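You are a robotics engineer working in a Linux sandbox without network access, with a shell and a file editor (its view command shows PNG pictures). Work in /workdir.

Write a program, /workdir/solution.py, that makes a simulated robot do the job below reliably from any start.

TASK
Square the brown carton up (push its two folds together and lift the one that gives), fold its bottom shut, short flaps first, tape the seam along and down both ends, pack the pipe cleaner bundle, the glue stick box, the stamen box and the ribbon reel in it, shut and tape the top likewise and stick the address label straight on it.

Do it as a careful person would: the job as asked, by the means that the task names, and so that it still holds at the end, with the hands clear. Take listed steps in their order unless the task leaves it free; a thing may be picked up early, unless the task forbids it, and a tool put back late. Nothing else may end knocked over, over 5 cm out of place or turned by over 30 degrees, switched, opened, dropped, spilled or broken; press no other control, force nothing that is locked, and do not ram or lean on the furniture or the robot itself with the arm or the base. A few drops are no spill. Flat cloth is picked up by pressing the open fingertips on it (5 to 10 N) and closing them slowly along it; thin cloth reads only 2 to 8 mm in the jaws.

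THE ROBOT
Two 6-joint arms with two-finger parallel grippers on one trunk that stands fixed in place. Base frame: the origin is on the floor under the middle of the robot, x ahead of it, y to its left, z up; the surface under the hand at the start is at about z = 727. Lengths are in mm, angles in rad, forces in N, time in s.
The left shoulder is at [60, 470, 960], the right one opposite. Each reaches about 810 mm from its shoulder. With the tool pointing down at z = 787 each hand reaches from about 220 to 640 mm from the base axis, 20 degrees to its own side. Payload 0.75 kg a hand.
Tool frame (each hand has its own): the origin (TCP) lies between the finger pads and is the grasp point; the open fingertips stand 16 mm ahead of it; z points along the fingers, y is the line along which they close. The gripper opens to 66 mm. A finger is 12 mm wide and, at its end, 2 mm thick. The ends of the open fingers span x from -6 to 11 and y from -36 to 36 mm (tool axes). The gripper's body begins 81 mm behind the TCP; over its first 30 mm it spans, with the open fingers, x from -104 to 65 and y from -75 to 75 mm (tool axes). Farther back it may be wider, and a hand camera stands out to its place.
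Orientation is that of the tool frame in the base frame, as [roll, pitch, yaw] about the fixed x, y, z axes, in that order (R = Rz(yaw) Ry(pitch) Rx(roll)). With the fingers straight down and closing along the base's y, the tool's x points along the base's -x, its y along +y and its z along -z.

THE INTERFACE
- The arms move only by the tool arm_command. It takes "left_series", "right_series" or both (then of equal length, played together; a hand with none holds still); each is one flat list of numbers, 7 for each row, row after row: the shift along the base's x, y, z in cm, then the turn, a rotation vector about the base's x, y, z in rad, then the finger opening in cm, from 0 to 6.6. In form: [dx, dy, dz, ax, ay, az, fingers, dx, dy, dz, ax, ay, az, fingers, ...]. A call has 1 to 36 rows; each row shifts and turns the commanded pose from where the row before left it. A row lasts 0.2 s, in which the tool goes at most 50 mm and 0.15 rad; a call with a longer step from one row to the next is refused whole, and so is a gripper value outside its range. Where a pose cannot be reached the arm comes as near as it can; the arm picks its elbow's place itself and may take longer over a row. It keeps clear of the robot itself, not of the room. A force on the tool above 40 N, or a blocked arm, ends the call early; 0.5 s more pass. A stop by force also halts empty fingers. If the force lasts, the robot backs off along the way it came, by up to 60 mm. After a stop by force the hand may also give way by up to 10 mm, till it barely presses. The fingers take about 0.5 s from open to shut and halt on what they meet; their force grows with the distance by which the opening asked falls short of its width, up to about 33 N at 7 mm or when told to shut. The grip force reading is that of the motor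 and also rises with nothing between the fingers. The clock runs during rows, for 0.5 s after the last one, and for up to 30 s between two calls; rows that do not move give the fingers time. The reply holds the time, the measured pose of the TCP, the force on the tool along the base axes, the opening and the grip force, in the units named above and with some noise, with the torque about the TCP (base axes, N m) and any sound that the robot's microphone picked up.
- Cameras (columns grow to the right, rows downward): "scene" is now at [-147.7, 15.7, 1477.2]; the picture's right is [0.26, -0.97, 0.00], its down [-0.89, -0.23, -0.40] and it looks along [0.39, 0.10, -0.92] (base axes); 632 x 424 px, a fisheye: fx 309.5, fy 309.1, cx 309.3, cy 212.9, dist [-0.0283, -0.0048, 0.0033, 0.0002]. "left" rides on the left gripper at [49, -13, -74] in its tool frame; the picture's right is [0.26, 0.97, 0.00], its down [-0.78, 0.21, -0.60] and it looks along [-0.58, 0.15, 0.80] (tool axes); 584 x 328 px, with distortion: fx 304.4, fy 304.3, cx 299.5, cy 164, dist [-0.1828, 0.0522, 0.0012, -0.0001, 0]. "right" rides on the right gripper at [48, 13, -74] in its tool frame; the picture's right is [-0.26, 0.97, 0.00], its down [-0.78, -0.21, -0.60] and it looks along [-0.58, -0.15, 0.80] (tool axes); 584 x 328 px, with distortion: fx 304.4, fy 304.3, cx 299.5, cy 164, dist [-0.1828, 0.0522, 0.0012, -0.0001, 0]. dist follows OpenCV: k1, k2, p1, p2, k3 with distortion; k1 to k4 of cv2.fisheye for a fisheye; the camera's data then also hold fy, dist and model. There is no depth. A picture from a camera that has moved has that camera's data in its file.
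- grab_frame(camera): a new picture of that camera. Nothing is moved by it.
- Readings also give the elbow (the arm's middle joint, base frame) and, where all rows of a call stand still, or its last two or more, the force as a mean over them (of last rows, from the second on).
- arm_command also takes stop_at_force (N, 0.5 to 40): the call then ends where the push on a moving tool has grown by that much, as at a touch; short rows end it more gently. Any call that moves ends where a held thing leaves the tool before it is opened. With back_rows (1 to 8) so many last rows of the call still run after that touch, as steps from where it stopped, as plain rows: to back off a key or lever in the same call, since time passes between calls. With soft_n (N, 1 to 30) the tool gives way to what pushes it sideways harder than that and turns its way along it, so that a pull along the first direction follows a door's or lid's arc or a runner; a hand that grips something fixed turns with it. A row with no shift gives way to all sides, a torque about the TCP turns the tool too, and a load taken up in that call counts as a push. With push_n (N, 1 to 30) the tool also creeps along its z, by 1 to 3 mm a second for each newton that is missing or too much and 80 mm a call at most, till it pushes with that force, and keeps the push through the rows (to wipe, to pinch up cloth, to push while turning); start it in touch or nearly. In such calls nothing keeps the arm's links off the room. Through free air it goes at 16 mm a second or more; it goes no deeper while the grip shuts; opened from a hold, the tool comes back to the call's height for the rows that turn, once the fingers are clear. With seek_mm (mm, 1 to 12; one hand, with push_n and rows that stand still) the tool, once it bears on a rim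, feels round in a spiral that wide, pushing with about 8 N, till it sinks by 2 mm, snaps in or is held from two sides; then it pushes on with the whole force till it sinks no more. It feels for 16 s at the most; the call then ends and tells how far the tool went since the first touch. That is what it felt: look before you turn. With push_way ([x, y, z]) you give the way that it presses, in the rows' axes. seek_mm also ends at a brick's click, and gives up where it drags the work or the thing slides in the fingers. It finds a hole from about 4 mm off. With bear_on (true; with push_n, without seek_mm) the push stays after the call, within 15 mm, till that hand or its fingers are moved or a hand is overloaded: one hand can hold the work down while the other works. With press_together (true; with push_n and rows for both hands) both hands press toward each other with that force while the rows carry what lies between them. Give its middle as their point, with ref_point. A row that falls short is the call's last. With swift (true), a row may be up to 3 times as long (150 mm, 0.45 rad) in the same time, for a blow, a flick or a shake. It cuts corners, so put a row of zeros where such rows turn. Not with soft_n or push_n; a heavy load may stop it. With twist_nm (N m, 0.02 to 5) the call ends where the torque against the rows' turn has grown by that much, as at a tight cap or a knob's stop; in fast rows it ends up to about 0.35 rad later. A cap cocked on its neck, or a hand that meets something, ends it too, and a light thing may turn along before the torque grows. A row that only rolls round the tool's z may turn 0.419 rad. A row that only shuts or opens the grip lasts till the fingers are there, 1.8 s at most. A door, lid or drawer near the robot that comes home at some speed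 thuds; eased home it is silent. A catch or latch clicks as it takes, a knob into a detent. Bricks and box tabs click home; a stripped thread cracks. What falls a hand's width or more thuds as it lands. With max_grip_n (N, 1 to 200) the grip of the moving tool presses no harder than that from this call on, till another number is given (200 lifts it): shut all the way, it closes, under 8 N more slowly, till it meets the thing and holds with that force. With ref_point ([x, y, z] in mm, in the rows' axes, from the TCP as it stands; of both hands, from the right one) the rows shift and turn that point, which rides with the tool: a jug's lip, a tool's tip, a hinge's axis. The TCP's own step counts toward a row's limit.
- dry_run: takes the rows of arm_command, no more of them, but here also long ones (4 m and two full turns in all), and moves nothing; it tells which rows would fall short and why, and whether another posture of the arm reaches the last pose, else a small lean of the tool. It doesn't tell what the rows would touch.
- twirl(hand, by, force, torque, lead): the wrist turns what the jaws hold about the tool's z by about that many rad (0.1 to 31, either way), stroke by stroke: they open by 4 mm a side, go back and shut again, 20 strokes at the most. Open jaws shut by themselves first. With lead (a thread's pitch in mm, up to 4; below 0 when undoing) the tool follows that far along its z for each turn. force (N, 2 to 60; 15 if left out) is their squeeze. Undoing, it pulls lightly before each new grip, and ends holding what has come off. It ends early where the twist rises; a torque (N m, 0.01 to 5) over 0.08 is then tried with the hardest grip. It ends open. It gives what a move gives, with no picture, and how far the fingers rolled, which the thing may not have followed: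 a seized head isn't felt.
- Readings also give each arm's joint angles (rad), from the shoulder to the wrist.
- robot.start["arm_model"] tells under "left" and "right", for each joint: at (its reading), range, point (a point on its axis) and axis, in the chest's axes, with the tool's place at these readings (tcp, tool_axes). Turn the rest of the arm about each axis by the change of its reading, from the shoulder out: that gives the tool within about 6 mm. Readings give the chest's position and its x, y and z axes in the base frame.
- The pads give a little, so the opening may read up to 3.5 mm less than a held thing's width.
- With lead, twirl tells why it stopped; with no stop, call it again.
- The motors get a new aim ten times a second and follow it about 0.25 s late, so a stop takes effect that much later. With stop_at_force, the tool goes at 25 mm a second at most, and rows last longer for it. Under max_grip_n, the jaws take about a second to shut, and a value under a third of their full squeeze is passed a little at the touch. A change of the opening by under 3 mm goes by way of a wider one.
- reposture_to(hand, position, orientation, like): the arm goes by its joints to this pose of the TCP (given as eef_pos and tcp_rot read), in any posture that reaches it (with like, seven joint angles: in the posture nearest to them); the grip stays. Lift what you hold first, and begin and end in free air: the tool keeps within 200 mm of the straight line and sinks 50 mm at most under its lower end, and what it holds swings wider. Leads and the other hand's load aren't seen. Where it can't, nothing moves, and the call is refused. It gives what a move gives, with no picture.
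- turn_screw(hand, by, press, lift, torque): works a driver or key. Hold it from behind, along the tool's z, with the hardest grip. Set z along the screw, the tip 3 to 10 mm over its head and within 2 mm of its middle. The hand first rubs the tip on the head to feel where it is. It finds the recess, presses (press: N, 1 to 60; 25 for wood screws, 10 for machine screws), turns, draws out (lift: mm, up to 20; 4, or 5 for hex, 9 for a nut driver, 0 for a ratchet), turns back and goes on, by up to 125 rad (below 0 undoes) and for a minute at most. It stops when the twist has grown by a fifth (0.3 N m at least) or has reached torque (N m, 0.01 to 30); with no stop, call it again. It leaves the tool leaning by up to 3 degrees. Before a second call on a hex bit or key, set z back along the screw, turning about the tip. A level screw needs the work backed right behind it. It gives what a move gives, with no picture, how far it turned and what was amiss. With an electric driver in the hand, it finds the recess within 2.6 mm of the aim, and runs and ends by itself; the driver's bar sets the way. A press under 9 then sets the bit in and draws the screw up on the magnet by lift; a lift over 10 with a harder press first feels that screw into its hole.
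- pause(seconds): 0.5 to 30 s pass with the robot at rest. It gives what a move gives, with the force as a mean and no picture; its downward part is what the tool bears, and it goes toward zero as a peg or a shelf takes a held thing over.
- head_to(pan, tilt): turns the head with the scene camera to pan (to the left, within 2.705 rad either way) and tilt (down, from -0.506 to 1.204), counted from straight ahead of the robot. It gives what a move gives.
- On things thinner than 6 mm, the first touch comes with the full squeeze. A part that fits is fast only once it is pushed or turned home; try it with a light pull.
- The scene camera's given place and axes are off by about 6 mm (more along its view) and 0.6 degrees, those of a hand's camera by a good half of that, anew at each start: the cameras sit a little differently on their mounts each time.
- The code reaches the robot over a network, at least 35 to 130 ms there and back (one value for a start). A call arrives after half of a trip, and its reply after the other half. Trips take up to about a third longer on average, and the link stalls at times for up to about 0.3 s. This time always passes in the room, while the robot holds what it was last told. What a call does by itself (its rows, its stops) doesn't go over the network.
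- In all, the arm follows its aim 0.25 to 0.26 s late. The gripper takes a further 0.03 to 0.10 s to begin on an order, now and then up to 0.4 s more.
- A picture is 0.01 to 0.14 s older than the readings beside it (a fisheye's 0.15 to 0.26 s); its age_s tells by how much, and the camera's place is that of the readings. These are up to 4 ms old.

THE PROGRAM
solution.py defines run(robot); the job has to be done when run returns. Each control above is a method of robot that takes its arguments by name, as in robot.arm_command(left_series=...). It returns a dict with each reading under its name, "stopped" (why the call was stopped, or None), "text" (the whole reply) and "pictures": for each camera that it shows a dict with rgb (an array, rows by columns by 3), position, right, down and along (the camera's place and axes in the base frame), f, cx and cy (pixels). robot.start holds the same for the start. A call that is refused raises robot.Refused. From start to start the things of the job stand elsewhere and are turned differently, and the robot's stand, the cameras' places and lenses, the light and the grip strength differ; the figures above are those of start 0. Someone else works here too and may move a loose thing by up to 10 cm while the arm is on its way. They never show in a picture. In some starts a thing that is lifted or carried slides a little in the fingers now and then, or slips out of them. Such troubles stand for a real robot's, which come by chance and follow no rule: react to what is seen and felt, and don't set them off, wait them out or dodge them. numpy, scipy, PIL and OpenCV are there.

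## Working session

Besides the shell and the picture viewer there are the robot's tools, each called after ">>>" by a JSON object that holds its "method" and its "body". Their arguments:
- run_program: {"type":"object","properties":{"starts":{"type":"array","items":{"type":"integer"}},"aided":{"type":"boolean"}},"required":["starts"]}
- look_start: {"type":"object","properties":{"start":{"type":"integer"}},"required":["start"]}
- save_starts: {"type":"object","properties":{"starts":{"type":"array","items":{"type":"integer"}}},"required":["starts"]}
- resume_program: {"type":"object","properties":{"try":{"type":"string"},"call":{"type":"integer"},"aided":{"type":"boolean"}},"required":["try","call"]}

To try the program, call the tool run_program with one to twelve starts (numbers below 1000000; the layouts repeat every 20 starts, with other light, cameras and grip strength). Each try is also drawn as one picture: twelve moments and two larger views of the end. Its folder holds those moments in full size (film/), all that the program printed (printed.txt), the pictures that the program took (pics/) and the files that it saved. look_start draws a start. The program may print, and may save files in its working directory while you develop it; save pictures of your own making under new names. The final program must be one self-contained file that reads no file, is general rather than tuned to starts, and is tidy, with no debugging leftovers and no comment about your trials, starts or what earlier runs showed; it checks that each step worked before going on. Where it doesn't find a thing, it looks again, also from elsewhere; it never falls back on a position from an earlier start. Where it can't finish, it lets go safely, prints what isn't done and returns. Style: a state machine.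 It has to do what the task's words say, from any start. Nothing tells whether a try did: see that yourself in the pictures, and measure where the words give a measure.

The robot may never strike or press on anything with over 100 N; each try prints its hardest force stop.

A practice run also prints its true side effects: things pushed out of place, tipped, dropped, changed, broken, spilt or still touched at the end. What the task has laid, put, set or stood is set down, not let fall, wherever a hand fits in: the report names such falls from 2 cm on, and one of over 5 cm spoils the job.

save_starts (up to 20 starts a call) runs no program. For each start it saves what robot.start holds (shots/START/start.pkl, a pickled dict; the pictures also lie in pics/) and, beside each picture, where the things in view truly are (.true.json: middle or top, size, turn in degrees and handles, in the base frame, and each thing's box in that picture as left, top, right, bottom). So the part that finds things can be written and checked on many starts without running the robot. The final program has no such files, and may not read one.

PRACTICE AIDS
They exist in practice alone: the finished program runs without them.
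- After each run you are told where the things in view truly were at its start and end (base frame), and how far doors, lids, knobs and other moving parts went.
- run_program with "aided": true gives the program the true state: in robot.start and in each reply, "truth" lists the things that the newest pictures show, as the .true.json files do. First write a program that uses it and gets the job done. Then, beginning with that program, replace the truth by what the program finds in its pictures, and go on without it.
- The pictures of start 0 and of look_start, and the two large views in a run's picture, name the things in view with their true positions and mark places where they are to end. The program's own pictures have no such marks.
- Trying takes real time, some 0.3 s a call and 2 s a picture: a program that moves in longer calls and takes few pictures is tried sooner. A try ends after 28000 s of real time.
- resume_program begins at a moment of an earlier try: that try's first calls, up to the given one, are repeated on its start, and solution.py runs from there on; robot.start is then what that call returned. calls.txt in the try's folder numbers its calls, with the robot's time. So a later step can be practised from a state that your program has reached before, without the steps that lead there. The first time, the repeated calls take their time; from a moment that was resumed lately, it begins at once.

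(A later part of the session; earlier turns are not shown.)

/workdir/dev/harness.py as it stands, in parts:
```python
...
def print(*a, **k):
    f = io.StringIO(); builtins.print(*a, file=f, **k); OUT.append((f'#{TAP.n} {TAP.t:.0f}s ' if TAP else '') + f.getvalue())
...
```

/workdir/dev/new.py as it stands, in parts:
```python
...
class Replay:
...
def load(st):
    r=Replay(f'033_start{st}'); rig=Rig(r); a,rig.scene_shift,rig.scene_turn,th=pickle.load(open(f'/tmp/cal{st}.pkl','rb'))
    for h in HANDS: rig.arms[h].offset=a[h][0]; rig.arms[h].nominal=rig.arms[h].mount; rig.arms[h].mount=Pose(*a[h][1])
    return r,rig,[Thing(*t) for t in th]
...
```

```bash
cd /workdir/dev; cat src/80_job.py
```

```text
# ------------------------------------------------------------------ the job

FOLDING_YAW, TAPING_YAW = 3, 44
# Poses (x, y, z, heading, pitch, roll) that show the table to the hands' cameras in many postures.
CALIBRATION_VIEWS = {
    "left": [(280, 100, 880, -105, 35, 0), (400, 100, 880, -60, 75, 90), (280, -20, 1000, -30, 35, 180),
             (280, 100, 940, -60, 90, 0), (460, 40, 940, -105, 15, -135), (460, 100, 940, -90, 15, 135),
             (280, 40, 1000, -105, 55, -135), (340, -20, 880, -30, 35, 0)],
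    "right": [(460, -360, 880, 105, 75, -45), (340, -300, 880, 90, 90, 45), (280, -300, 1000, 60, 55, 90),
              (400, -420, 940, 90, 15, 135), (460, -420, 880, 30, 35, 180), (460, -300, 940, 90, 15, -135),
              (340, -420, 1000, 60, 35, 180), (460, -300, 880, 30, 90, 90)]}
MOST_FAILURES, MOST_STEPS = 5, 120


class Job:
    """The state machine. Each state is a method that gives the name of the next one.
    After a failure it goes on with self.state, which a state may set for that case."""

    def __init__(self, robot):
        self.rig = Rig(robot)
        self.bench = Bench(self.rig)
        self.handler, self.folder = Handler(self.bench), Folder(self.bench)
        self.taper, self.labeller = Taper(self.bench), Labeller(self.bench)
        self.state = "survey"
        self.done, self.failures = Counter(), Counter()
        self.loose = list(ITEMS)
        self.to_do = ["square the carton up", "shut and tape its bottom", "pack the items",
                      "shut and tape its top", "stick the label on straight"]

    def run(self):
        for _ in range(MOST_STEPS):
            state = self.state
            if self.attempt(state, lambda: setattr(self, "state", getattr(self, state)())):
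                self.done[state] += 1
            else:
                self.failures[state] += 1
                self.let_go()
            if self.state is None or self.failures[state] >= MOST_FAILURES:
                break
        self.attempt("park", self.bench.park)
        print("Not done: " + "; ".join(self.to_do) if self.to_do else "The job is done.")

    def attempt(self, name, action, *arguments):
        try:
            action(*arguments)
        except (Trouble, self.rig.robot.Refused) as trouble:
            print(f"{name}: {trouble}")
            return False
        return True

    def let_go(self):
        """Stop pressing, put back what the hands hold, and draw them away."""
        self.attempt("let go", lambda: self.rig.move({hand: arm.goal for hand, arm in self.rig.arms.items()},
                                                     rows=4, push=RELAXED))
        for hand in HANDS:
            self.attempt("let go", self.free_hand, hand)

    def free_hand(self, hand):
        arm = self.rig.arms[hand]
        if not arm.loaded or self.rig.width(hand) < 12:
            self.rig.release(hand, 6)
        elif arm.weight < 1:
            self.handler.put_back(hand)
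        else:
            self.taper.put_back()
        self.rig.back_off(hand, 50)

    def work_place(self, yaw):
        return vec(360, np.clip(self.bench.things["mat"].place[1] + 30, -200, -155), yaw)

    def survey(self):
        """Look at the table from many postures, to learn where the hands truly are."""
        rig, bench = self.rig, self.bench
        bench.turn_head(*HEAD_POSES[0])
        scene = bench.look_for("mat", "flat carton")
        for name in ("label", *ITEMS):
            bench.spot(name, [scene])
        shots = [Shot("scene", scene, None)]
        for views in zip(*CALIBRATION_VIEWS.values()):
            rig.travel({hand: Pose(vec(*view[:3]), aim(*view[3:]), OPEN)
                        for hand, view in zip(HANDS, views)}, hold=1)
            shots += [Shot(hand, rig.picture(hand), rig.arms[hand].readings) for hand in HANDS]
        if min(calibrate(rig, shots, list(bench.things.values())).values()) < 120:
            raise Trouble("the cameras do not agree on the table")
        bench.look_for("tape gun", "label")
        self.taper.home = self.taper.see_gun()
        return "make_room"

    def clear(self, camera, zones=()):
        """Move one item that is in the zones, or that no hand could pick up beside the
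        open carton. False if none was moved."""
        opened = Carton(self.work_place(FOLDING_YAW), False, {"near": -50, "far": -50})
        work = [Block(self.work_place(yaw), (HALF_WIDTH + 8, HALF_LENGTH + 8), 900)
                for yaw in np.linspace(FOLDING_YAW, TAPING_YAW, 3)]

        def handy(item):
            return gap(item.footprint(), work) > 8 and any(self.handler.grasps(item, opened.blocks(14)))

        return any(self.handler.shift(item.name, camera, zones, handy)
                   for item in map(self.bench.things.get, self.loose)
                   if gap(item.footprint(), zones) < 8 or not handy(item))

    def make_room(self):
        """Drag the flat carton to where both hands reach its folds."""
        camera = self.bench.look_for(*ITEMS)
        place = self.bench.see_flat(camera)
        if self.done["make_room"] > 14:
            return "square"
        drag = self.folder.plan_drag(place) if self.folder.hindrance(place) else None
        if self.clear(camera, squaring_room(place, dragged(place, *drag) if drag else place)):
            return "make_room"
        if drag:
            self.folder.drag(place, *drag)
            return "make_room"
        return "square"

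    def square(self):
        bench = self.bench
        flat = bench.carton is None
        self.state = "make_room" if flat else "check_square"
        tube = Tube(bench.things["flat carton"].place, 2) if flat else bench.carton
        self.folder.square(tube, (0, 1, -1, 2, -2)[self.failures["square"]])
        bench.things.pop("flat carton", None)
        bench.carton = Tube(tube.place, 90)
        return "check_square"

    def check_square(self):
        self.folder.stand_by()
        self.bench.see_tube()
        return "square" if self.bench.carton.angle < (75 if self.done["square"] < 3 else 68) else "stand_up"

    def see_carton(self, swing=0):
        self.folder.stand_by()
        return self.bench.see_carton(swing)

    def stand_up(self):
        """Stand the squared carton up at the work place, its bottom on top. It is held
        lightly as it turns, or it would fold flat again."""
        if self.clear(self.bench.look_for(*ITEMS)):
            return "stand_up"
        self.folder.stand_by()
        self.bench.see_tube()
        place = self.work_place(FOLDING_YAW)
        if self.bench.carton.place[2] >= ASKEW:
            self.folder.carry(Tube(place - 75 * Y, 90), 32, (90, 90), offset=28)
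            return "check_square"
        self.folder.carry(Carton(place, True), 55, (90, 180), rolling_force=6, offset=28)
        return "check_standing"

    def check_standing(self):
        try:
            self.see_carton()
        except Trouble:
            self.bench.carton = Tube(self.work_place(FOLDING_YAW) - 75 * Y, 90)
            self.state = "check_square"
            raise
        self.to_do.pop(0)
        return "fold_short_flaps"

    def fold_short_flaps(self):
        self.see_carton()
        self.folder.fold_short_flaps()
        return "fold_long_flaps"

    def fold_long_flaps(self):
        self.see_carton(swing=16)
        self.folder.fold_long_flaps()
        return "crease_long_flaps"

    def crease_long_flaps(self):
        self.see_carton(swing=16)
        self.folder.crease_long_flaps()
        return "turn_for_taping"

    def turn_for_taping(self):
        self.see_carton(swing=16)
        carton = self.bench.carton
        goal = Carton(self.work_place(TAPING_YAW), carton.stilts, carton.flaps)
        if (abs(goal.place - carton.place) > (16, 16, 5)).any():
            self.folder.carry(goal, 8, force=8 if carton.stilts else 10)
        return "fetch_gun"

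    def fetch_gun(self):
        if self.failures["fetch_gun"] or "tape gun" not in self.bench.things:
            self.bench.look_for("tape gun")
        self.taper.fetch()
        return "tape"

    def tape(self):
        self.state = "check_gun"
        self.bench.see_carton(swing=8)
        self.taper.tape()
        return "return_gun"

    def return_gun(self):
        self.state = "check_gun"
        self.taper.put_back()
        return "check_gun"

    def check_gun(self):
        """The gun has to lie where it was found. If not, it is slid back there."""
        if self.failures["check_gun"] >= MOST_FAILURES - 2:
            return "check_tape"
        if self.failures["check_gun"] or "tape gun" not in self.bench.things:
            self.bench.look_for("tape gun")
        gun, home = self.taper.see_gun(), self.taper.home
        if norm(gun.p - home.p + (gun.R - home.R) @ GUN_MIDDLE) > 32 or abs(wrap(gun.yaw - home.yaw)) > 18:
            self.taper.slide(gun)
            raise Trouble("the tape gun was not in its place")
        return "check_tape"

    def check_tape(self):
        """The tape has to lie along the whole seam and keep the flaps shut."""
        self.folder.stand_by()
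        if not self.bench.see_taped():
            self.state = "turn_for_taping"
            raise Trouble("the tape does not cover the seam")
        self.to_do.pop(0)
        return "turn_over" if self.bench.carton.stilts else "stick_label"

    def turn_over(self):
        self.see_carton()
        carton, place = self.bench.carton, self.work_place(FOLDING_YAW)
        if abs(carton.place[2]) >= ASKEW:
            self.folder.carry(Carton(place, True, carton.flaps), 8)
            return "turn_over"
        self.folder.carry(Carton(place, False), 55, (180, 0))
        return "spread_flaps"

    def spread_flaps(self):
        self.see_carton(swing=16)
        if max(self.bench.carton.flaps[name] for name in LONG_FLAP.values()) < -38 + 4 * self.done["spread_flaps"]:
            return "pack"
        self.folder.spread_long_flaps()
        return "spread_flaps"

    def pack(self):
        """Pack the next item, or have the left hand bring it within the right one's reach."""
        camera = self.bench.look_for(*self.loose)
        self.bench.see_carton()
        for _ in self.loose:
            name = self.loose[0]
            grasp = next(self.handler.packing_grasps(self.bench.things[name]), None)
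            if grasp:
                self.state = "check_packed"
                self.handler.pack(name, grasp)
                return "check_packed"
            if self.handler.shift(name, camera, (), lambda item: any(self.handler.packing_grasps(item, 6))):
                return "pack"
            self.loose.append(self.loose.pop(0))
        raise Trouble("cannot get any item within the right hand's reach")

    def check_packed(self):
        if not self.handler.see_packed(self.loose[:1]):
            self.state = "pack"
            raise Trouble(f"the {self.loose[0]} is not in the carton")
        self.loose.pop(0)
        if self.loose:
            return "pack"
        self.to_do.pop(0)
        return "fold_short_flaps"

    def stick_label(self):
        self.bench.look_for("label")
        self.bench.see_carton()
        self.labeller.peel()
        self.state = "check_label"
        self.labeller.stick()
        return "check_label"

    def check_label(self):
        self.bench.park()
        self.state = "stick_label"
        if self.labeller.see_label() < 10:
            self.to_do.pop(0)
        return None


def run(robot):
    Job(robot).run()
```

```bash
cd /workdir/dev; cat src/30_things.py; cat bld; cat x_job.py; cat mk; cat fl
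```

```text
# ----------------------------------------------------- things on the table

TABLE, MAT = 725.0, 727.0
Part = namedtuple("Part", "outline low high colours")
# period is the turn that leaves a shape the same. bulk lists the room that it takes, as
# (x, y, length, width, low, high), where that is more than its first part.
Shape = namedtuple("Shape", "parts period bulk", defaults=(None,))
Block = namedtuple("Block", "place half top bottom", defaults=(0,))


def gaps(points, blocks):
    """Each point's distance from the nearest of the blocks; below zero inside one."""
    least = np.full(len(points), math.inf)
    for place, half, top, bottom in blocks:
        local = (points - at_height(place, (top + bottom) / 2)) @ rz(place[2])
        beyond = abs(local) - (*half, (top - bottom) / 2)
        least = np.minimum(least, np.linalg.norm(np.maximum(beyond, 0), axis=1)
                           + np.minimum(beyond.max(1), 0))
    return least


def gap(points, blocks):
    return gaps(points, blocks).min()


def oblong(length, width, x=0.0, y=0.0):
    return np.array([(1, -1), (1, 1), (-1, 1), (-1, -1)]) * (length / 2, width / 2) + (x, y)


def disc(radius, x=0.0, y=0.0):
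    return np.array([(x + radius * cos(a), y + radius * sin(a)) for a in range(0, 360, 12)])


FLAT_CARTON = np.array([(126, -177.5), (126, 30), (126, 177), (-126, 177), (-126, 30), (-126, -177.5)])
# The gun's origin is its roller and its x runs from the handle to the roller.
SHAPES = {
    "mat": Shape([Part(oblong(350, 420), 0.5, 2, "slate pale")], 180),
    "flat carton": Shape([Part(FLAT_CARTON, 3.5, (15, 8, 11, 8, 15, 15), "brown orange")], 180),
    "pipe cleaner bundle": Shape([Part(oblong(137, 36), 3, 25, "lilac pink white")], 180),
    "glue stick box": Shape([Part(oblong(105, 34), 1, 18, "blue pale")], 180),
    "stamen box": Shape([Part(oblong(48, 48), 1, 28, "pink lilac")], 90),
    "ribbon reel": Shape([Part(disc(24), 2, 26, "red pink")], 0),
    "label": Shape([Part(oblong(90, 62), 75, 75.5, "white")], 180, 
                   [(38, 0, 120, 120, -50, 76), (-33, 0, 24, 62, 62, 76)]),
    "tape gun": Shape([Part(disc(37, -103.3, 59.6), 54, 54, "blue pale slate"),
                       Part(oblong(130, 20, -228, 31.4), 14, 42, "blue pale slate")], 360,
                      [(-103, 56, 104, 114, -50, 59), (-20, 15, 66, 60, -50, 59), (-226, 32, 136, 24, -50, 47)]),
}


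class Thing:
    """A shape lying on the table at place = (x, y, yaw)."""

    def __init__(self, name, place=(0, 0, 0), floor=TABLE):
        self.name, self.shape = name, SHAPES[name]
        self.place, self.floor = vec(*place), floor
        self.score = 0.0

    @property
    def p(self):
        return at_height(self.place, self.floor)

    @property
    def yaw(self):
        return self.place[2]

    @property
    def R(self):
        return rz(self.yaw)

    @property
    def radius(self):
        return max(np.linalg.norm(part.outline, axis=1).max() for part in self.shape.parts)

    @property
    def size(self):
        part = self.shape.parts[0]
        return vec(*np.ptp(part.outline, axis=0), np.max(part.high))

    def blocks(self):
        return [Block(at_height(self.p + rz(self.yaw) @ (x, y, 0), self.yaw),
                      (length / 2, width / 2), self.floor + high, self.floor + low)
                for x, y, length, width, low, high
                in self.shape.bulk or [(0, 0, *self.size[:2], -50, self.size[2])]]

    def footprint(self, margin=0, count=32):
        points, out = self.rim(self.shape.parts[0], self.p, count=count)
        return (points + margin * out) * (1, 1, 0) + Z * self.floor

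    def rim(self, part, eye, places=None, count=48):
        """Points on a part's silhouette as seen from an eye, and their outward
        directions, for one place or an array of places."""
        places = self.place if places is None else places
        corners = part.outline @ (1, 1j)
        sides = np.roll(corners, -1) - corners
        ends = np.cumsum(abs(sides))
        along = (np.arange(count) + 0.5) / count * ends[-1]
        k = np.searchsorted(ends, along)
        turn = np.exp(1j * np.radians(places[..., 2:]))
        ways = sides[k] / abs(sides[k]) * turn
        points = ((corners[k] + sides[k]) * turn - (ends[k] - along) * ways
                  + places[..., :1] + 1j * places[..., 1:2])
        facing = ((eye[0] + 1j * eye[1] - points) / ways).imag < 0
        z = self.floor + np.where(facing, part.low, np.broadcast_to(part.high, len(sides))[k])
        return np.stack([points.real, points.imag, z], -1), np.stack([ways.imag, -ways.real, 0 * z], -1)

    def match(self, camera, places, margin):
        """Up to 1, for a silhouette that has the thing's colours just inside it and
        not just outside. What is hidden counts neither way."""
        total, chance = 0, 0 if self.radius > 200 else 0.5
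        for part in self.shape.parts:
            points, out = self.rim(part, camera.p, places, 36)
            image = np.dstack([camera.colour(part.colours), camera.clear])
            inner, outer = (sample(image, camera.project(points + k * out)) for k in (-margin, margin))
            total += (((inner - outer)[..., 0] - chance) * inner[..., 1] * outer[..., 1]).mean(-1)
        return total / len(self.shape.parts) / (1 - chance)

    def edges(self, camera, window):
        """Where the picture shows the silhouette, up to window mm from where it is
        expected: points in the thing's frame, their pixels, and normals in the picture."""
        found = []
        for part in self.shape.parts:
            points, out = self.rim(part, camera.p, count=int(30 + self.radius / 2.5))
            pixels = camera.project(points)
            normals = (camera.project(points + np.cross(Z, out)) - pixels) @ [[0, 1], [-1, 0]]
            normals /= np.linalg.norm(normals, axis=1, keepdims=True) + 1e-9
            scale = ((camera.project(points + out) - pixels) * normals).sum(1)
            normals *= np.sign(scale)[:, None]
            span = max(2.0, window * camera.focal[0] / np.linalg.norm(points - camera.p, axis=1).mean())
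            steps = np.arange(-span - 3, span + 3.1, 0.5)
            lines = pixels[:, None] + steps[:, None] * normals[:, None]
            rgb, own, clear = (sample(image, lines) for image in
                               (camera.rgb, camera.colour(part.colours), camera.clear))
            slope = np.linalg.norm(rgb[:, 8:-4] - rgb[:, 4:-8], axis=2)
            fitting = own[:, :-12] * (clear - own)[:, 12:] > 0.6
            best = (slope * fitting)[:, 1:-1].argmax(1) + 1
            each = np.arange(len(best))
            before, peak, after = (slope[each, best + k] for k in (-1, 0, 1))
            good = (fitting[each, best] & (peak > np.maximum(before, after)) & (peak > 15)
                    & ((points - camera.p) @ camera.R[:, 2] > 30))
            at = steps[best + 6] + 0.25 * (after - before) / np.maximum(2 * peak - before - after, 1e-3)
            found.append(np.hstack([(points - self.p) @ rz(self.yaw),
                                    pixels + at[:, None] * normals, normals])[good])
        return np.vstack(found)


def edge_errors(camera, place, floor, edges):
    points = at_height(place, floor) + edges[:, :3] @ rz(place[2]).T
    return ((camera.project(points) - edges[:, 3:5]) * edges[:, 5:]).sum(1)


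def refine(thing, cameras):
    """Settle a thing's place on its edges in the pictures."""
    for window in (9, 5, 3):
        seen, start = [thing.edges(camera, window) for camera in cameras], thing.place
        thing.place = least_squares(
            lambda place: np.concatenate([edge_errors(camera, place, thing.floor, edges)
                                          for camera, edges in zip(cameras, seen)]
                                         + [(place - start) / 15]),
            start, loss="cauchy", f_scale=window / 4).x
    thing.score = max(thing.match(camera, thing.place, 9) for camera in cameras)
    return thing


def find(name, cameras, middle, spread, yaws=None, taken=()):
    """The best place for a thing within spread of a middle; its score says how good it is."""
    thing = Thing(name)
    spots = lattice(*(np.arange(m - s, m + s + 1, 7) for m, s in zip(middle, np.broadcast_to(spread, 2))))
    spots = spots[gaps(np.insert(spots, 2, TABLE, axis=1), taken) > 5]
    if not len(spots):
        return thing
    part = thing.shape.parts[0]
    anchor = part.outline.mean(0) @ (1, 1j)
    if name not in ("mat", "flat carton"):
        near = spots[:, None] + np.vstack([disc(15)[::5], disc(35)[::3]])
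        near = np.dstack([near, np.full(near.shape[:2], TABLE + np.max(part.high))])
        amount = sum(sample(c.colour(part.colours), c.project(near)).mean(1) for c in cameras)
        spots = spots[amount >= min(0.15, amount.max())]
    first, last = yaws or (0, thing.shape.period)
    best = -math.inf
    for yaw in np.arange(first, last + 1, 700 / thing.radius):
        back = anchor * np.exp(1j * math.radians(yaw))
        places = np.column_stack([spots - (back.real, back.imag), np.full(len(spots), yaw)])
        scores = sum(thing.match(camera, places, 7) for camera in cameras)
        if scores.max() > best:
            best, thing.place = scores.max(), places[scores.argmax()]
    return refine(thing, cameras)


# ------------------------------------------------------------- calibration

Shot = namedtuple("Shot", "name camera readings")
ARM_DOUBT = vec(0.015, 0.015, 0.015, 0.015, 0.04, 0.08, 3, 3, 3, 0.005, 0.005, 0.005)
SCENE_DOUBT = vec(6, 6, 10, 0.01, 0.01, 0.01)
FINGER_CORNERS = np.array([(7.1, -33.4, 16.2), (7.1, 33.4, 16.2)])


def fingertips(cameras, mount):
    """The pixels of the open fingers' corners, which stay put while all else moves."""
    mean = np.mean([camera.rgb[..., 0] for camera in cameras], axis=0).astype(np.uint8)
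    pixels = []
    for inward, guess in zip((1, -1), cameras[0].placed(*mount[:2]).project(FINGER_CORNERS)):
        u, v = guess.astype(int) - 32
        dark = cv2.threshold(mean[v:v + 76, u:u + 64], 0, 1, cv2.THRESH_BINARY_INV | cv2.THRESH_OTSU)[1]
        labels = cv2.connectedComponents(dark, connectivity=4)[1]
        finger = np.argwhere(labels == np.bincount(labels[dark > 0]).argmax())[:, ::-1]
        ahead = finger @ (inward, -1.3)
        pixels.append(finger[ahead > ahead.max() - 1.5].mean(0) + (u, v))
    return np.array(pixels)


def calibrate(rig, shots, things):
    """Fit the joints' offsets, the cameras' mounts and the things' places to the
    edges in all shots. Gives the number of edge points that each camera agrees with."""
    mounts = {hand: arm.mount for hand, arm in rig.arms.items()}
    views = {hand: [shot.camera for shot in shots if shot.name == hand] for hand in HANDS}
    tips = {hand: fingertips(views[hand], mounts[hand]) for hand in HANDS}
    starts = np.array([thing.place for thing in things])
    doubt = np.concatenate([ARM_DOUBT, ARM_DOUBT, SCENE_DOUBT, np.tile((20, 20, 5), len(things))])

    def apply(unknowns):
        left, right, scene, moves = np.split(unknowns * doubt, (12, 24, 30))
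        for (hand, arm), v in zip(rig.arms.items(), (left, right)):
            arm.offset = v[:6]
            arm.mount = Pose(mounts[hand].p + v[6:9], rotmat(v[9:]) @ mounts[hand].R)
        rig.scene_shift, rig.scene_turn = scene[:3], rotmat(scene[3:])
        for thing, place in zip(things, starts + moves.reshape(-1, 3)):
            thing.place = place
        return [rig.locate(*shot) for shot in shots]

    def errors(unknowns, seen):
        of_edges = [np.concatenate([edge_errors(camera, thing.place, thing.floor, edges)
                                    for thing, edges in zip(things, found) if len(edges)] + [[]])
                    for camera, found in zip(apply(unknowns), seen)]
        of_tips = [views[hand][0].placed(*arm.mount[:2]).project(FINGER_CORNERS) - tips[hand]
                   for hand, arm in rig.arms.items()]
        return of_edges + [np.repeat(of_tips, 40) / 3]

    unknowns = np.zeros(len(doubt))
    for window in (40, 30, 20, 12, 8, 5, 3, 3):
        seen = [[thing.edges(camera, window) for thing in things] for camera in apply(unknowns)]
        now = np.concatenate(errors(unknowns, seen))
        slopes = np.array([np.concatenate(errors(unknowns + nudge, seen)) - now
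                           for nudge in np.eye(len(doubt)) * 1e-3]).T * 1e3
        step = np.zeros(len(doubt))
        for scale in np.geomspace(window, window / 4, 8):
            weights = 0.1 / (scale**2 + (now + slopes @ step) ** 2)
            step = -np.linalg.solve(slopes.T * weights @ slopes + np.eye(len(doubt)),
                                    slopes.T @ (weights * now) + unknowns)
        unknowns = unknowns + step
    agreed = Counter()
    for shot, left_over in zip(shots, errors(unknowns, seen)):
        agreed[shot.name] += int((abs(left_over) < 1).sum())
    return agreed

#!/usr/bin/env python3
# bld [stop=STATE] [from=RUN:STATE[:k]] [extra files]
import sys,glob,pickle,zlib,base64
D='/workdir/dev/'; s=''.join(open(f).read() for f in sorted(glob.glob(D+'src/*.py')))
if 'final' not in sys.argv:
    s+=''.join(open(D+f).read() for f in ['harness.py','truth.py','x_job.py']+[a for a in sys.argv[1:] if a.endswith('.py')])
for a in sys.argv[1:]:
    if a.startswith(('fails=','tmax=','roll=')): s+='\n'+a.upper()+'\n'
    if a.startswith('stop='): s+=f'\nSTOP={a[5:]!r}\n'
    if a.startswith('from='):
        run,state,*k=a[5:].split(':'); d=sorted(glob.glob(f'/workdir/runs/{run}'))[0]
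        n,_,blob=[m for m in pickle.load(open(d+'/marks.pkl','rb')) if m[1]==state][int(k[0]) if k else 0]
        s+=f'\nN0={n}\nBLOB={base64.b64encode(zlib.compress(blob))!r}\n'; print('resume',d.split('/')[-1],n)
open('/workdir/solution.py','w').write(s)
def carton_line(T):
    o=[]
    for n,t in T.items():
        if n.startswith('brown carton') and 'now' in t and t['n']>=TAP.n-1 and ('flap' in n and abs(t['now'])>1.5 or 'wall' in n and 'back' not in n): o.append(''.join(w[0] for w in n.split()[2:])+f"={t['now']:.0f}")
    return ' '.join(sorted(o))
def fresh(): return {n:t for n,t in TAP.T.items() if t['n']>=TAP.n-1}
def watch(cls,name,after=None,before=None):
    f=getattr(cls,name)
    def g(self,*a,**k):
        if before: before(self,*a,**k)
        r=None
        try: r=f(self,*a,**k); return r
        finally:
            if after:
                try: after(self,r,*a,**k)
                except Exception as e: 
                    if TAP.T: print('watch',name,repr(e))
    setattr(cls,name,g)
def snap(job):
    rig=job.rig; keep=rig.robot,rig.reply; rig.robot=rig.reply=None
    def plain(v):
        if isinstance(v,(Job,Rig,Arm,Bench,Thing,Carton)): return ('obj',type(v).__name__,{k:plain(x) for k,x in v.__dict__.items() if not(k in('rig','bench') and not isinstance(v,Job)) and not hasattr(x,'bench')})
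        if isinstance(v,tuple) and hasattr(v,'_fields'): return ('nt',type(v).__name__,[plain(x) for x in v])
        if type(v) is dict: return {k:plain(x) for k,x in v.items()}
        if type(v) is list: return [plain(x) for x in v]
        return v
    d=plain(job); d[2]['_sub']={k:{a:plain(b) for a,b in x.__dict__.items() if a not in('rig','bench')} for k,x in job.__dict__.items() if hasattr(x,'bench')}
    rig.robot,rig.reply=keep; TAP.marks.append((TAP.n,job.state,pickle.dumps(d)))
def restore(tap,blob):
    def live(v):
        if isinstance(v,tuple) and v[:1]==('obj',): o=object.__new__(globals()[v[1]]); o.__dict__.update({k:live(x) for k,x in v[2].items()}); return o
        if isinstance(v,tuple) and v[:1]==('nt',): return globals()[v[1]](*map(live,v[2]))
        if type(v) is dict: return {k:live(x) for k,x in v.items()}
        if type(v) is list: return [live(x) for x in v]
        return v
    old=live(pickle.loads(blob)); old.rig.robot=tap; old.rig.take(tap.start if 'left_eef_pos' in tap.start else tap.pause(seconds=.5))
    keep=Rig; globals()['Rig']=lambda r:old.rig; job=Job(tap); globals()['Rig']=keep
    job.bench.__dict__.update(old.__dict__.pop('bench').__dict__)
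    for t in job.bench.things.values(): t.shape=SHAPES[t.name]
    for k,d in old.__dict__.pop('_sub').items(): getattr(job,k).__dict__.update(d)
    job.__dict__.update(old.__dict__); return job
F0=[0]
class Halt(BaseException): pass
def main(tap):
    states=[n for n,f in Job.__dict__.items() if callable(f) and f.__code__.co_argcount==1 and n not in('run','let_go','report','see_carton') and n[0]!='_']
    def enter(job,*a):
        snap(job)
        if job.state==globals().get('STOP') or sum(job.failures.values())>=globals().get('FAILS',99)+F0[0] or TAP.t>globals().get('TMAX',2500): raise Halt
    for n in states: watch(Job,n,lambda job,r,n=n:print('==',n,'->',r,carton_line(TAP.T)),enter)
    def spotted(b,r,name,cams,search=None):
        e=perr(TAP.T,b.things[name]) if r and TAP.T else ZERO
        if not r or search or abs(e).max()>(7 if TAP.n>45 else 25): print('  spot',name,r,len(cams),*([e,round(b.things[name].score,2)] if r else []))
    watch(Bench,'spot',spotted)
    def fitted(c,r,*a,**k):
        if not isinstance(c,Tube): print('  fit',c.place,'err',c.place-true_box(fresh()),round(c.score,2),[int(a) for a in c.flaps.values()])
    watch(Carton,'fit',fitted)
    watch(Bench,'see_tube',lambda b,r:print('  tube',b.carton.place,b.carton.angle,round(b.carton.score,2)))
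    watch(Bench,'see_flat',lambda b,r,c:print('  flat',r,'err',r-true_place(TAP.T,'flat carton')))
    watch(Folder,'drag',lambda f,r,place,side,shift:print('  drag',place,side,shift[:2],'plan',dragged(place,side,shift),'got',true_place(TAP.T,'flat carton') if TAP.T else ''))
    watch(Handler,'pick',lambda h,r,name,g:print('  pick',name,g.hand,g.pose.p,h.rig.width(g.hand)))
    watch(Handler,'put',lambda h,r,hand,pose:print('  put',pose.p))
    def rolled(rig,r,paths,**k):
        if 'right' in paths and sys._getframe(2).f_code.co_name in('roll','see_roller') and rig.arms['right'].loaded:
            c=job.bench.carton; own,true=((p-c.at(0,0,CARD/2))@c.R for p in true_gun(job.taper))
            print('  roller',own,'true',true,'miss',rig.miss('right')@c.R,'F',(vec(*rig.reply['right_contact_force'])@c.R).round(),'box',true_box(fresh())-c.place)
    if globals().get('ROLL'): watch(Rig,'move',rolled)
    watch(Taper,'see_roller',lambda t,r:print('  grip',t.grip.p-GUN_GRIP.p,np.degrees(rotvec(t.grip.R@GUN_GRIP.R.T))[1].round(1)))
    def packed(h,r,names):
        c=h.bench.carton
        print('  packed',r,*[(n[:4],(vec(*t['centre'])-at_height(c.top,MAT))@c.R,round(t['yaw']-c.place[2]),t['tilt']) for n,t in fresh().items() if n in ITEMS and norm(vec(*t['centre'])-c.middle)<130])
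    watch(Handler,'see_packed',packed)
    watch(Labeller,'see_label',lambda l,r:print('  label',r,{k:v for k,v in TAP.T.get('address label',{}).items() if k in('centre','yaw','tilt','foot_top_z')},l.bench.carton.place))
    if 'extra' in globals(): extra()
    job=restore(tap,zlib.decompress(base64.b64decode(BLOB))) if 'BLOB' in globals() else Job(tap)
    F0[0]=sum(job.failures.values())
    try: job.run()
    except Halt: pass
def true_gun(taper):
    t=TAP.T.get('blue tape gun'); P=taper.rig.arms['right'].pose(); G=P.R@taper.grip.R.T; own=P.p-G@taper.grip.p
    if not t or t['n']<TAP.n: return own,own*np.nan
    c,h=np.array(t['centre']),np.array(t['handles'][0]); G=rotmat(np.cross(G@unit([93,17.7,0]),unit(c-h)))@G
    return own,(c+h)/2-G@vec(-187.5,41.15,0)
#!/bin/bash
cd /workdir/dev; export OMP_NUM_THREADS=1; python3 mock3.py "$@" > /tmp/m1 2>&1; sed -E 's/ (drag-?1\[[^]]*\]|[a-z]{4})>(\[[^]]*\]|None)/./g; s/calls=[0-9]* pics=[0-9]* cpu=[0-9]*//' /tmp/m1 | cut -c1-250
#!/bin/bash
# failures only
for d in /workdir/runs/$1*; do echo "-- $(basename $d)"; grep -E '^#[0-9]+ [0-9]+s [a-zA-Z]|Traceback|Error|left the tool' -h $d/out.txt $d/printed.txt | grep -v '^#[0-9]* [0-9]*s heard' | cut -c1-${2:-150} | head -${3:-12}; done
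```

```bash
cd /workdir/dev; ./fl 054_start15 220 14; cat jt.py | head -20; cat st.py
```

```text
-- 054_start15
#229 538s spread_flaps: an arm fell short of a pose
#236 551s spread_flaps: a hand did not get to where it was sent
#247 573s spread_flaps: an arm fell short of a pose
#259 595s spread_flaps: an arm fell short of a pose
#271 618s spread_flaps: an arm fell short of a pose
#278 632s park: a hand did not get to where it was sent
#278 632s Not done: pack the items; shut and tape its top; stick the label on straight
# jt.py RUN hand n0 n1: joint trace
exec(open('/workdir/dev/new.py').read())
r=Replay(sys.argv[1]); h=sys.argv[2]
for e in r.log:
    if int(sys.argv[3])<=e['n']<=int(sys.argv[4]) and h+'_series' in e.get('kw',{}): print(e['n'],len(e['kw'][h+'_series'])//7,np.degrees(np.delete(e[h+'_joint angles'],2)).round().astype(int),np.round(e[h+'_eef_pos']).astype(int),e[h+'_grip_width'],np.round(e[h+'_contact_force']).astype(int),(e['stopped'] or '')[:50])
exec(open('/workdir/dev/tr.py').read().split('if __name__')[0])
exec(open('/workdir/dev/x_job.py').read().split('F0=[0]')[0])
def job_at(run,state,k=0):
    r=Replay(run); n,_,blob=[m for m in pickle.load(open(r.dir+'/marks.pkl','rb')) if m[1]==state][k]
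    r.start=[e for e in r.log if e['n']<=n and 'left_eef_pos' in e][-1]; return r,restore(r,blob),n
```

```bash
cd /workdir/dev; cat > /tmp/q.py <<'E'
exec(open('/workdir/dev/st.py').read())
r=Replay('054_start15')
for e in r.log:
    if 222<=e['n']<=231:
        t=[l for l in e.get('text','').splitlines() if 'body' in l or 'short' in l or 'reach' in l]
        if 'left_eef_pos' in e: print(e['n'],e.get('name'),np.round(e['left_eef_pos']),np.round(np.degrees(e['left_tcp_rot'])),np.round(e['left_elbow']),np.round(e['right_eef_pos']),np.round(e['left_contact_force']),[x[:330] for x in t])
print([ (m[0],m[1]) for m in pickle.load(open(r.dir+'/marks.pkl','rb')) if m[0]>200])
E
python3 /tmp/q.py; python3 tr.py 054_start15 221 231 | cut -c1-200
```

```text
222 None [ 218. -169.  878.] [-145.   -1. -167.] [ 124.  221. 1126.] [ 490. -156.  833.] [-1. -3. 25.] []
223 None [ 251. -156.  946.] [-149.   -2. -167.] [ 139.  230. 1132.] [ 459. -156.  943.] [ 1. -6. -2.] []
224 None [ 355.   48. 1005.] [180.  47. 100.] [ 133.  394. 1247.] [ 348. -448. 1000.] [ 5. -5. -0.] []
226 None [ 234. -156.  948.] [-150.   -2. -150.] [ 119.  225. 1133.] [ 343. -136.  943.] [-2.  6. -0.] []
227 None [ 232. -163.  906.] [-150.   -2. -149.] [ 119.  216. 1120.] [ 349. -132.  902.] [ 1. -2.  2.] []
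228 None [ 195. -178.  890.] [-150.   -1. -148.] [ 101.  203. 1103.] [ 402. -117.  888.] [ 5. 12.  2.] []
229 None [ 211. -179.  862.] [-149.   -1. -146.] [ 106.  197. 1089.] [ 418. -107.  845.] [ 8. -1. 15.] ["left hand out of reach, approached as far as the arm can: row 8 (row 8: the arm would meet the robot's body; short by 8.0 mm and 0.0 rad)"]
230 None [ 211. -179.  862.] [-149.   -1. -146.] [ 106.  197. 1089.] [ 418. -107.  844.] [ 9. -2. 16.] []
231 None [ 212. -180.  862.] [-149.   -1. -146.] [ 107.  197. 1090.] [ 418. -107.  844.] [ 7.  4. 14.] []
[(202, 'turn_over'), (216, 'spread_flaps'), (223, 'spread_flaps'), (234, 'spread_flaps'), (241, 'spread_flaps'), (252, 'spread_flaps'), (264, 'spread_flaps')]
221  514 L[266.7 -154.4 876.7] F[11 -7 3] w0 R[469.7 -144.  874.9] F[-9 -2 3] w0 C[ 435 -187  779] y6 t90 ftf=-46 btf=-28 lw=90 bbf=90 lbf=90 fbf=90
222  516 L[220.4 -173.6 860.3] F[-1 -3 25] w0 R[486.4 -142.5 820.7] F[2 0 1] w0 C[ 374 -163  781] y24 t91 btf=-10 ftf=-24 lw=90 lbf=90 bbf=90 fbf=90
223  519 L[255.1 -159.1 928.6] F[1 -6 -2] w0 R[456.1 -143.8 929.9] F[0 1 -3] w0 C[ 380 -159  779] y22 t90 btf=-10 ftf=-24 lw=90 lbf=90 bbf=90 fbf=90
224  523 L[352.3 41.2 985.7] F[5 -5 0] w66 R[352.8 -434.8 990.6] F[0 0 1] w66 C[ 380 -159  779] y22 t90 ftf=-24 lw=90 btf=-10 lbf=90 rbf=90
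226  532 L[241.1 -158.3 931.7] F[-2 6 0] w0 R[336.4 -123.8 930.8] F[-3 -3 0] w0 C[ 380 -159  779] y22 t90 ftf=-24 btf=-10 lw=90 lbf=90 fbf=90 bbf=90
227  533 L[237.8 -166.2 889.3] F[1 -2 2] w0 R[343.4 -120.6 889.3] F[1 1 2] w0 C[ 380 -159  779] y22 t90 ftf=-24 btf=-10 lw=90 lbf=90 bbf=90 fbf=90
228  536 L[202.5 -180.9 875.5] F[5 12 2] w0 R[397. -105.1 876.6] F[-8 -5 2] w0 C[ 361 -132  779] y33 t90 ftf=-47 btf=-26 lw=90 bbf=90 lbf=90 fbf=90
229  538 L[218.2 -182.6 846.3] F[8 -1 15] w0 R[412. -95.1 831.6] F[0 -2 6] w0 C[ 361 -132  779] y33 t90 ftf=-91 btf=-27 lw=90 bbf=90 lbf=90 fbf=90
230  539 L[218.1 -182.4 845.9] F[9 -2 16] w0 R[412.2 -95. 831.6] F[0 -1 6] w0 C[ 361 -132  779] y33 t90 ftf=-91 btf=-27 lw=90 bbf=90 lbf=90 fbf=90
231  541 L[219.7 -182.1 846.8] F[7 4 14] w6 R[412.1 -94.7 831.8] F[0 0 6] w0 C[ 361 -132  780] y33 t90 ftf=-91 btf=-27 lw=90 bbf=90 lbf=90 fbf=90
```

```bash
cd /workdir/dev; ./pr 054_start15 170 | grep -E '^#2(1[4-9]|[2-7])' | head -24; cat raw.py; ls ../runs/054_start15/film | head -20
```

```text
#216 503s == turn_over -> spread_flaps bbf=90 fbf=90 lbf=90 lw=90 rbf=90 rw=90
#218 505s   fit [ 360.5 -195.8    4.8] err [-0.1  3.4  1.9] 0.33 [0, -2, 2, -2]
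#223 519s == spread_flaps -> spread_flaps bbf=90 btf=-10 fbf=90 ftf=-24 lbf=90 lw=90 rw=90
#225 523s   fit [ 394.  -167.3   -4.2] err [ 85.7  19.4 -25.9] 0.12 [-48, -42, 4, 10]
#225 523s   fit [ 306.5 -184.3   21.8] err [-1.8  2.4  0.1] 0.3 [-24, -26, 2, 2]
#229 538s == spread_flaps -> None bbf=90 btf=-27 fbf=90 ftf=-91 lbf=90 lw=90
#229 538s spread_flaps: an arm fell short of a pose
#236 551s == spread_flaps -> None bbf=90 btf=-13 fbf=90 ftf=-52 lbf=90 lw=90 rbf=90 rw=90
#236 551s spread_flaps: a hand did not get to where it was sent
#243 559s   fit [ 333.5 -219.3   11.2] err [62.9 22.8 13.5] -0.01 [-8, -24, 8, -14]
#243 559s   fit [ 270.  -239.3   -1.2] err [-0.6  2.8  1. ] 0.37 [-14, -48, 2, -2]
#247 573s == spread_flaps -> None bbf=90 btf=-30 fbf=90 ftf=-100 lbf=90 ltf=-2 lw=90 rbf=90 rw=90
#247 573s spread_flaps: an arm fell short of a pose
#255 585s   fit [ 283.  -223.8    0.8] err [-0.7  4.   1.3] 0.37 [-14, -48, 4, -6]
#259 595s == spread_flaps -> None bbf=90 btf=-31 fbf=90 ftf=-100 lbf=90 lw=90 rw=90
#259 595s spread_flaps: an arm fell short of a pose
#267 608s   fit [ 269.5 -213.8   -2.5] err [-1.1  2.   0.4] 0.39 [-16, -58, 2, 0]
#271 618s == spread_flaps -> None bbf=90 btf=-30 fbf=90 ftf=-102 lbf=90 lw=90 rbf=90 rw=90
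#271 618s spread_flaps: an arm fell short of a pose
#278 632s park: a hand did not get to where it was sent
#278 632s Not done: pack the items; shut and tape its top; stick the label on straight
# raw.py CHUNK RUN:n0:n1 ... : solution that replays logged calls in pieces (picked by start time)
import sys,pickle
D={}
for a in sys.argv[2:]:
    run,n0,n1=a.split(':'); log=pickle.load(open(f'/workdir/runs/{run}/log.pkl','rb'))
    t=[e['t'] for e in log if e['n']<=int(n0) and 't' in e][-1]
    D[t]=[e['kw'] for e in log if int(n0)<e['n']<=int(n1) and e['call']=='arm_command']
open('/workdir/solution.py','w').write('import numpy as np\n'+open('/workdir/dev/harness.py').read()+f'''
D={D!r}; C={7*int(sys.argv[1])}
def main(robot):
    for kw in D[min(D,key=lambda t:abs(t-robot.start['t']))]:
        for i in range(0,max(len(v) for k,v in kw.items() if 'series' in k),C):
            robot.arm_command(**{{k:v[i:i+C] if 'series' in k else v for k,v in kw.items()}})
''')
00_0s.png
01_33s.png
02_69s.png
03_121s.png
04_154s.png
05_202s.png
06_263s.png
07_339s.png
08_442s.png
09_505s.png
10_559s.png
11_632s.png
```

```bash
cd /workdir/dev; for d in ../runs/04[0-9]_* ../runs/05[0-4]_* ../runs/038*; do b=$(basename $d); grep -h "== spread_flaps" $d/out.txt 2>/dev/null | head -2 | sed "s/^/$b /" | cut -c1-130; done
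```

```text
040_start12 #248 628s == spread_flaps -> spread_flaps bbf=90 btf=-50 fbf=90 ftf=-49 lbf=90 lw=90 rbf=90 rw=90
040_start12 #250 632s == spread_flaps -> pack btf=-50 ftf=-49 lbf=90 lw=90 rbf=90 rw=90
043_start12 #197 462s == spread_flaps -> spread_flaps bbf=90 btf=-49 fbf=90 ftf=-49 lbf=90 lw=90 rbf=90 rw=90
043_start12 #199 466s == spread_flaps -> pack btf=-49 ftf=-49 lbf=90 lw=90 rbf=90 rw=90
043_start16 #191 439s == spread_flaps -> spread_flaps bbf=90 btf=-49 fbf=90 ftf=-48 lbf=90 lw=90 rbf=90 rw=90
043_start16 #193 443s == spread_flaps -> pack btf=-49 ftf=-48 lbf=90 lw=90 rbf=90 rw=90
052_start13 #232 518s == spread_flaps -> spread_flaps bbf=90 btf=-49 fbf=90 ftf=-49 lbf=90 lw=90 rbf=90 rw=90
052_start13 #234 522s == spread_flaps -> pack btf=-49 ftf=-49 lbf=90 lw=90 rbf=90 rw=90
052_start19 #218 484s == spread_flaps -> spread_flaps bbf=90 btf=-49 fbf=90 ftf=-50 lbf=90 lw=90 rbf=90 rw=90
052_start19 #220 488s == spread_flaps -> pack btf=-49 ftf=-50 lbf=90 lw=90 rbf=90 rw=90
052_start4 #285 628s == spread_flaps -> spread_flaps bbf=90 btf=-48 fbf=90 ftf=-48 lbf=90 lw=90 rbf=90 rw=90
052_start4 #287 632s == spread_flaps -> pack btf=-48 ftf=-48 lbf=90 lw=90 rbf=90 rw=90
052_start5 #229 527s == spread_flaps -> spread_flaps bbf=90 btf=-48 fbf=90 ftf=-48 lbf=90 lw=90 rbf=90 rw=90
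052_start5 #231 531s == spread_flaps -> pack btf=-48 ftf=-48 lbf=90 lw=90 rbf=90 rw=90
054_start10 #366 773s == spread_flaps -> spread_flaps bbf=90 btf=-48 fbf=90 ftf=-50 lbf=90 lw=90 rbf=90 rw=90
054_start10 #368 776s == spread_flaps -> pack btf=-48 ftf=-50 lbf=90 lw=90 rbf=90 rw=90
054_start14 #408 861s == spread_flaps -> spread_flaps bbf=90 btf=-48 fbf=90 ftf=-50 lbf=90 lw=90 rbf=90 rw=90
054_start14 #410 865s == spread_flaps -> pack btf=-48 ftf=-50 lbf=90 lw=90 rbf=90 rw=90
054_start15 #223 519s == spread_flaps -> spread_flaps bbf=90 btf=-10 fbf=90 ftf=-24 lbf=90 lw=90 rw=90
054_start15 #229 538s == spread_flaps -> None bbf=90 btf=-27 fbf=90 ftf=-91 lbf=90 lw=90
054_start4 #265 626s == spread_flaps -> spread_flaps bbf=90 btf=-48 fbf=90 ftf=-48 lbf=90 lw=90 rbf=90 rw=90
054_start4 #267 630s == spread_flaps -> pack btf=-48 ftf=-48 lbf=90 lw=90 rbf=90 rw=90
054_start8 #347 855s == spread_flaps -> spread_flaps bbf=90 btf=-49 fbf=90 ftf=-49 lbf=90 lw=90 rbf=90 rw=90
054_start8 #349 859s == spread_flaps -> pack btf=-49 ftf=-49 lbf=90 lw=90 rbf=90 rw=90
038_start12 #178 429s == spread_flaps -> spread_flaps bbf=90 btf=-49 fbf=90 ftf=-48 lbf=90 lw=90 rbf=90 rw=90
038_start12 #180 433s == spread_flaps -> pack btf=-49 ftf=-48 lbf=90 lw=90 rbf=90 rw=90
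038_start16 #186 429s == spread_flaps -> spread_flaps bbf=90 btf=-49 fbf=90 ftf=-48 lbf=90 lw=90 rbf=90 rw=90
038_start16 #188 432s == spread_flaps -> pack btf=-49 ftf=-48 lbf=90 lw=90 rbf=90 rw=90
```

```bash
cd /workdir/dev; python3 tr.py 054_start15 219 220 | cut -c1-170;python3 tr.py 054_start15 244 247 | cut -c1-170; python3 tr.py 054_start4 261 264 | cut -c1-170;  python3 tr.py 054_start10 363 365 | cut -c1-170; grep -h -i "carton" ../runs/054_start15/*.txt | grep -v '^#' | head -20 | cut -c1-250
```

```text
219  510 L[304.2 -155.8 935.3] F[-5 8 -2] w0 R[406.3 -147.4 933.7] F[-4 -3 0] w0 C[ 438 -195  779] y3 t90 lw=90 lbf=90 fbf=90 bbf=90
220  511 L[302. -154.3 879.3] F[4 -6 1] w0 R[414.8 -145.4 890.5] F[1 0 3] w0 C[ 434 -191  779] y5 t90 lw=90 lbf=90 bbf=90 fbf=90
244  567 L[222.5 -194.5 933.4] F[-2 9 -2] w0 R[320.2 -195.7 929.2] F[-2 -2 0] w0 C[ 347 -245  779] y-2 t90 btf=-13 ftf=-52 lw=90 lbf=90 fbf=90 bbf=90
245  568 L[215.5 -192.2 876.6] F[2 -7 0] w0 R[328.2 -196.8 887.7] F[1 1 3] w0 C[ 347 -245  779] y-2 t90 btf=-13 ftf=-52 lw=90 lbf=90 bbf=90 fbf=90
246  570 L[168. -191.5 874.1] F[7 -8 1] w0 R[385.9 -204.4 873.1] F[-6 -1 1] w0 C[ 336 -241  787] y0 t94 ftf=-64 btf=-26 lw=90 bbf=90 fbf=90 lbf=90
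247  573 L[175.4 -191.9 857.2] F[4 -1 19] w0 R[401.9 -199.8 831. ] F[0 -1 6] w0 C[ 337 -240  786] y1 t93 ftf=-100 btf=-30 lw=90 fbf=90 bbf=90 lbf=90 rbf=90
261  617 L[303.4 -115.  933.8] F[-2 7 -1] w0 R[404.5 -106.3 933.5] F[-4 -2 0] w0 C[ 436 -153  779] y3 t90 lw=90 lbf=90 fbf=90 bbf=90
262  618 L[300. -116.1 890. ] F[2 -2 2] w0 R[412.3 -104.6 889.1] F[1 0 2] w0 C[ 436 -153  780] y3 t90 lw=90 fbf=90 lbf=90 bbf=90
263  621 L[250.9 -118.4 875.6] F[6 -6 2] w0 R[460.6 -97.5 872.1] F[-11 -2  2] w0 C[ 436 -148  779] y4 t90 ftf=-37 btf=-43 lw=90 fbf=90 bbf=90 lbf=90
264  623 L[223.2 -122.3 825.2] F[0 -2 5] w0 R[483.6 -96. 828. ] F[1 0 8] w0 C[ 437 -149  779] y3 t90 ftf=-96 btf=-97 fbf=90 lw=90 bbf=90 lbf=90 rbf=90
363  765 L[292.2 -155.8 890.6] F[1 0 2] w0 R[406.6 -150.6 889.3] F[1 0 1] w0 C[ 426 -198  779] y2 t90 lw=90 fbf=90 lbf=90 bbf=90
364  768 L[243.5 -155.  875.7] F[7 -8 4] w0 R[457.7 -148.1 874. ] F[-9 -3 5] w0 C[ 426 -195  779] y2 t90 ftf=-39 btf=-42 lw=90 fbf=90 bbf=90 lbf=90
365  770 L[214.3 -155.8 824.9] F[0 -2 5] w0 R[478.4 -147.5 825.9] F[-2 -2 7] w0 C[ 425 -195  779] y2 t90 ftf=-100 btf=-97 fbf=90 bbf=90 lw=90 lbf=90 rbf=90
```

View /workdir/runs/054_start15/film/11_632s.png

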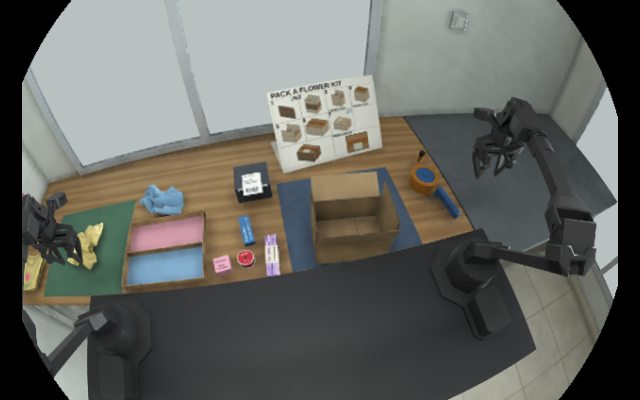

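```bash
cd /workdir/dev; cat > /tmp/q.py <<'E'
exec(open('/workdir/dev/st.py').read())
for run,ns in (('054_start15',range(219,223)),('054_start4',range(261,265))):
  r=Replay(run); prev=None
  for e in r.log:
    if 'left_eef_pos' not in e: continue
    if e['n'] in ns:
        print(e['n'],*[(h[0],(np.reshape(e['kw'][h+'_series'],(-1,7))[:,:3].sum(0)*10).round(),(vec(*e[h+'_eef_pos'])-prev[h+'_eef_pos']).round()) for h in HANDS],np.degrees(np.delete(e['left_joint angles'],2)).round(1))
    prev=e
E
python3 /tmp/q.py | sed 's/array//g'
```

```text
219 ('l', ([ -55., -205.,  -63.]), ([ -56., -203.,  -52.])) ('r', ([ 65., 292., -55.]), ([ 64., 287., -52.])) [66.9 49.  38.6  7.5 61.7 78.5]
220 ('l', ([ -5.,  -0., -50.]), ([ -1.,   1., -55.])) ('r', ([  5.,  -1., -48.]), ([  8.,   2., -43.])) [67.2 49.6 48.   7.4 52.  78.7]
221 ('l', ([-82., -10.,  -3.]), ([-37.,   0.,  -4.])) ('r', ([ 64.,  -5., -11.]), ([ 55.,   1., -16.])) [71.  45.9 55.7  3.9 47.4 84.8]
222 ('l', ([ 14.,  10., -71.]), ([-45., -18., -17.])) ('r', ([  7.,  11., -56.]), ([ 17.,   1., -54.])) [75.6 45.8 60.6  2.8 38.8 87.9]
261 ('l', ([ -52., -207.,  -55.]), ([ -51., -204.,  -48.])) ('r', ([ 59., 291., -58.]), ([ 57., 286., -56.])) [67.3 37.5 60.8  2.7 50.9 78.6]
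262 ('l', ([ -8.,   0., -50.]), ([ -4.,  -1., -43.])) ('r', ([  6.,  -1., -49.]), ([  9.,   2., -44.])) [67.8 39.3 66.1  2.8 43.5 78.6]
263 ('l', ([-79.,  -9.,  -4.]), ([-50.,  -3., -13.])) ('r', ([ 65.,  -6., -11.]), ([ 48.,   7., -16.])) [73.  37.3 72.4 -0.9 39.4 85.7]
264 ('l', ([  8.,   9., -68.]), ([-28.,  -4., -51.])) ('r', ([  6.,  12., -57.]), ([ 23.,   1., -44.])) [75.9 40.7 76.6 -2.4 31.9 88.9]
```

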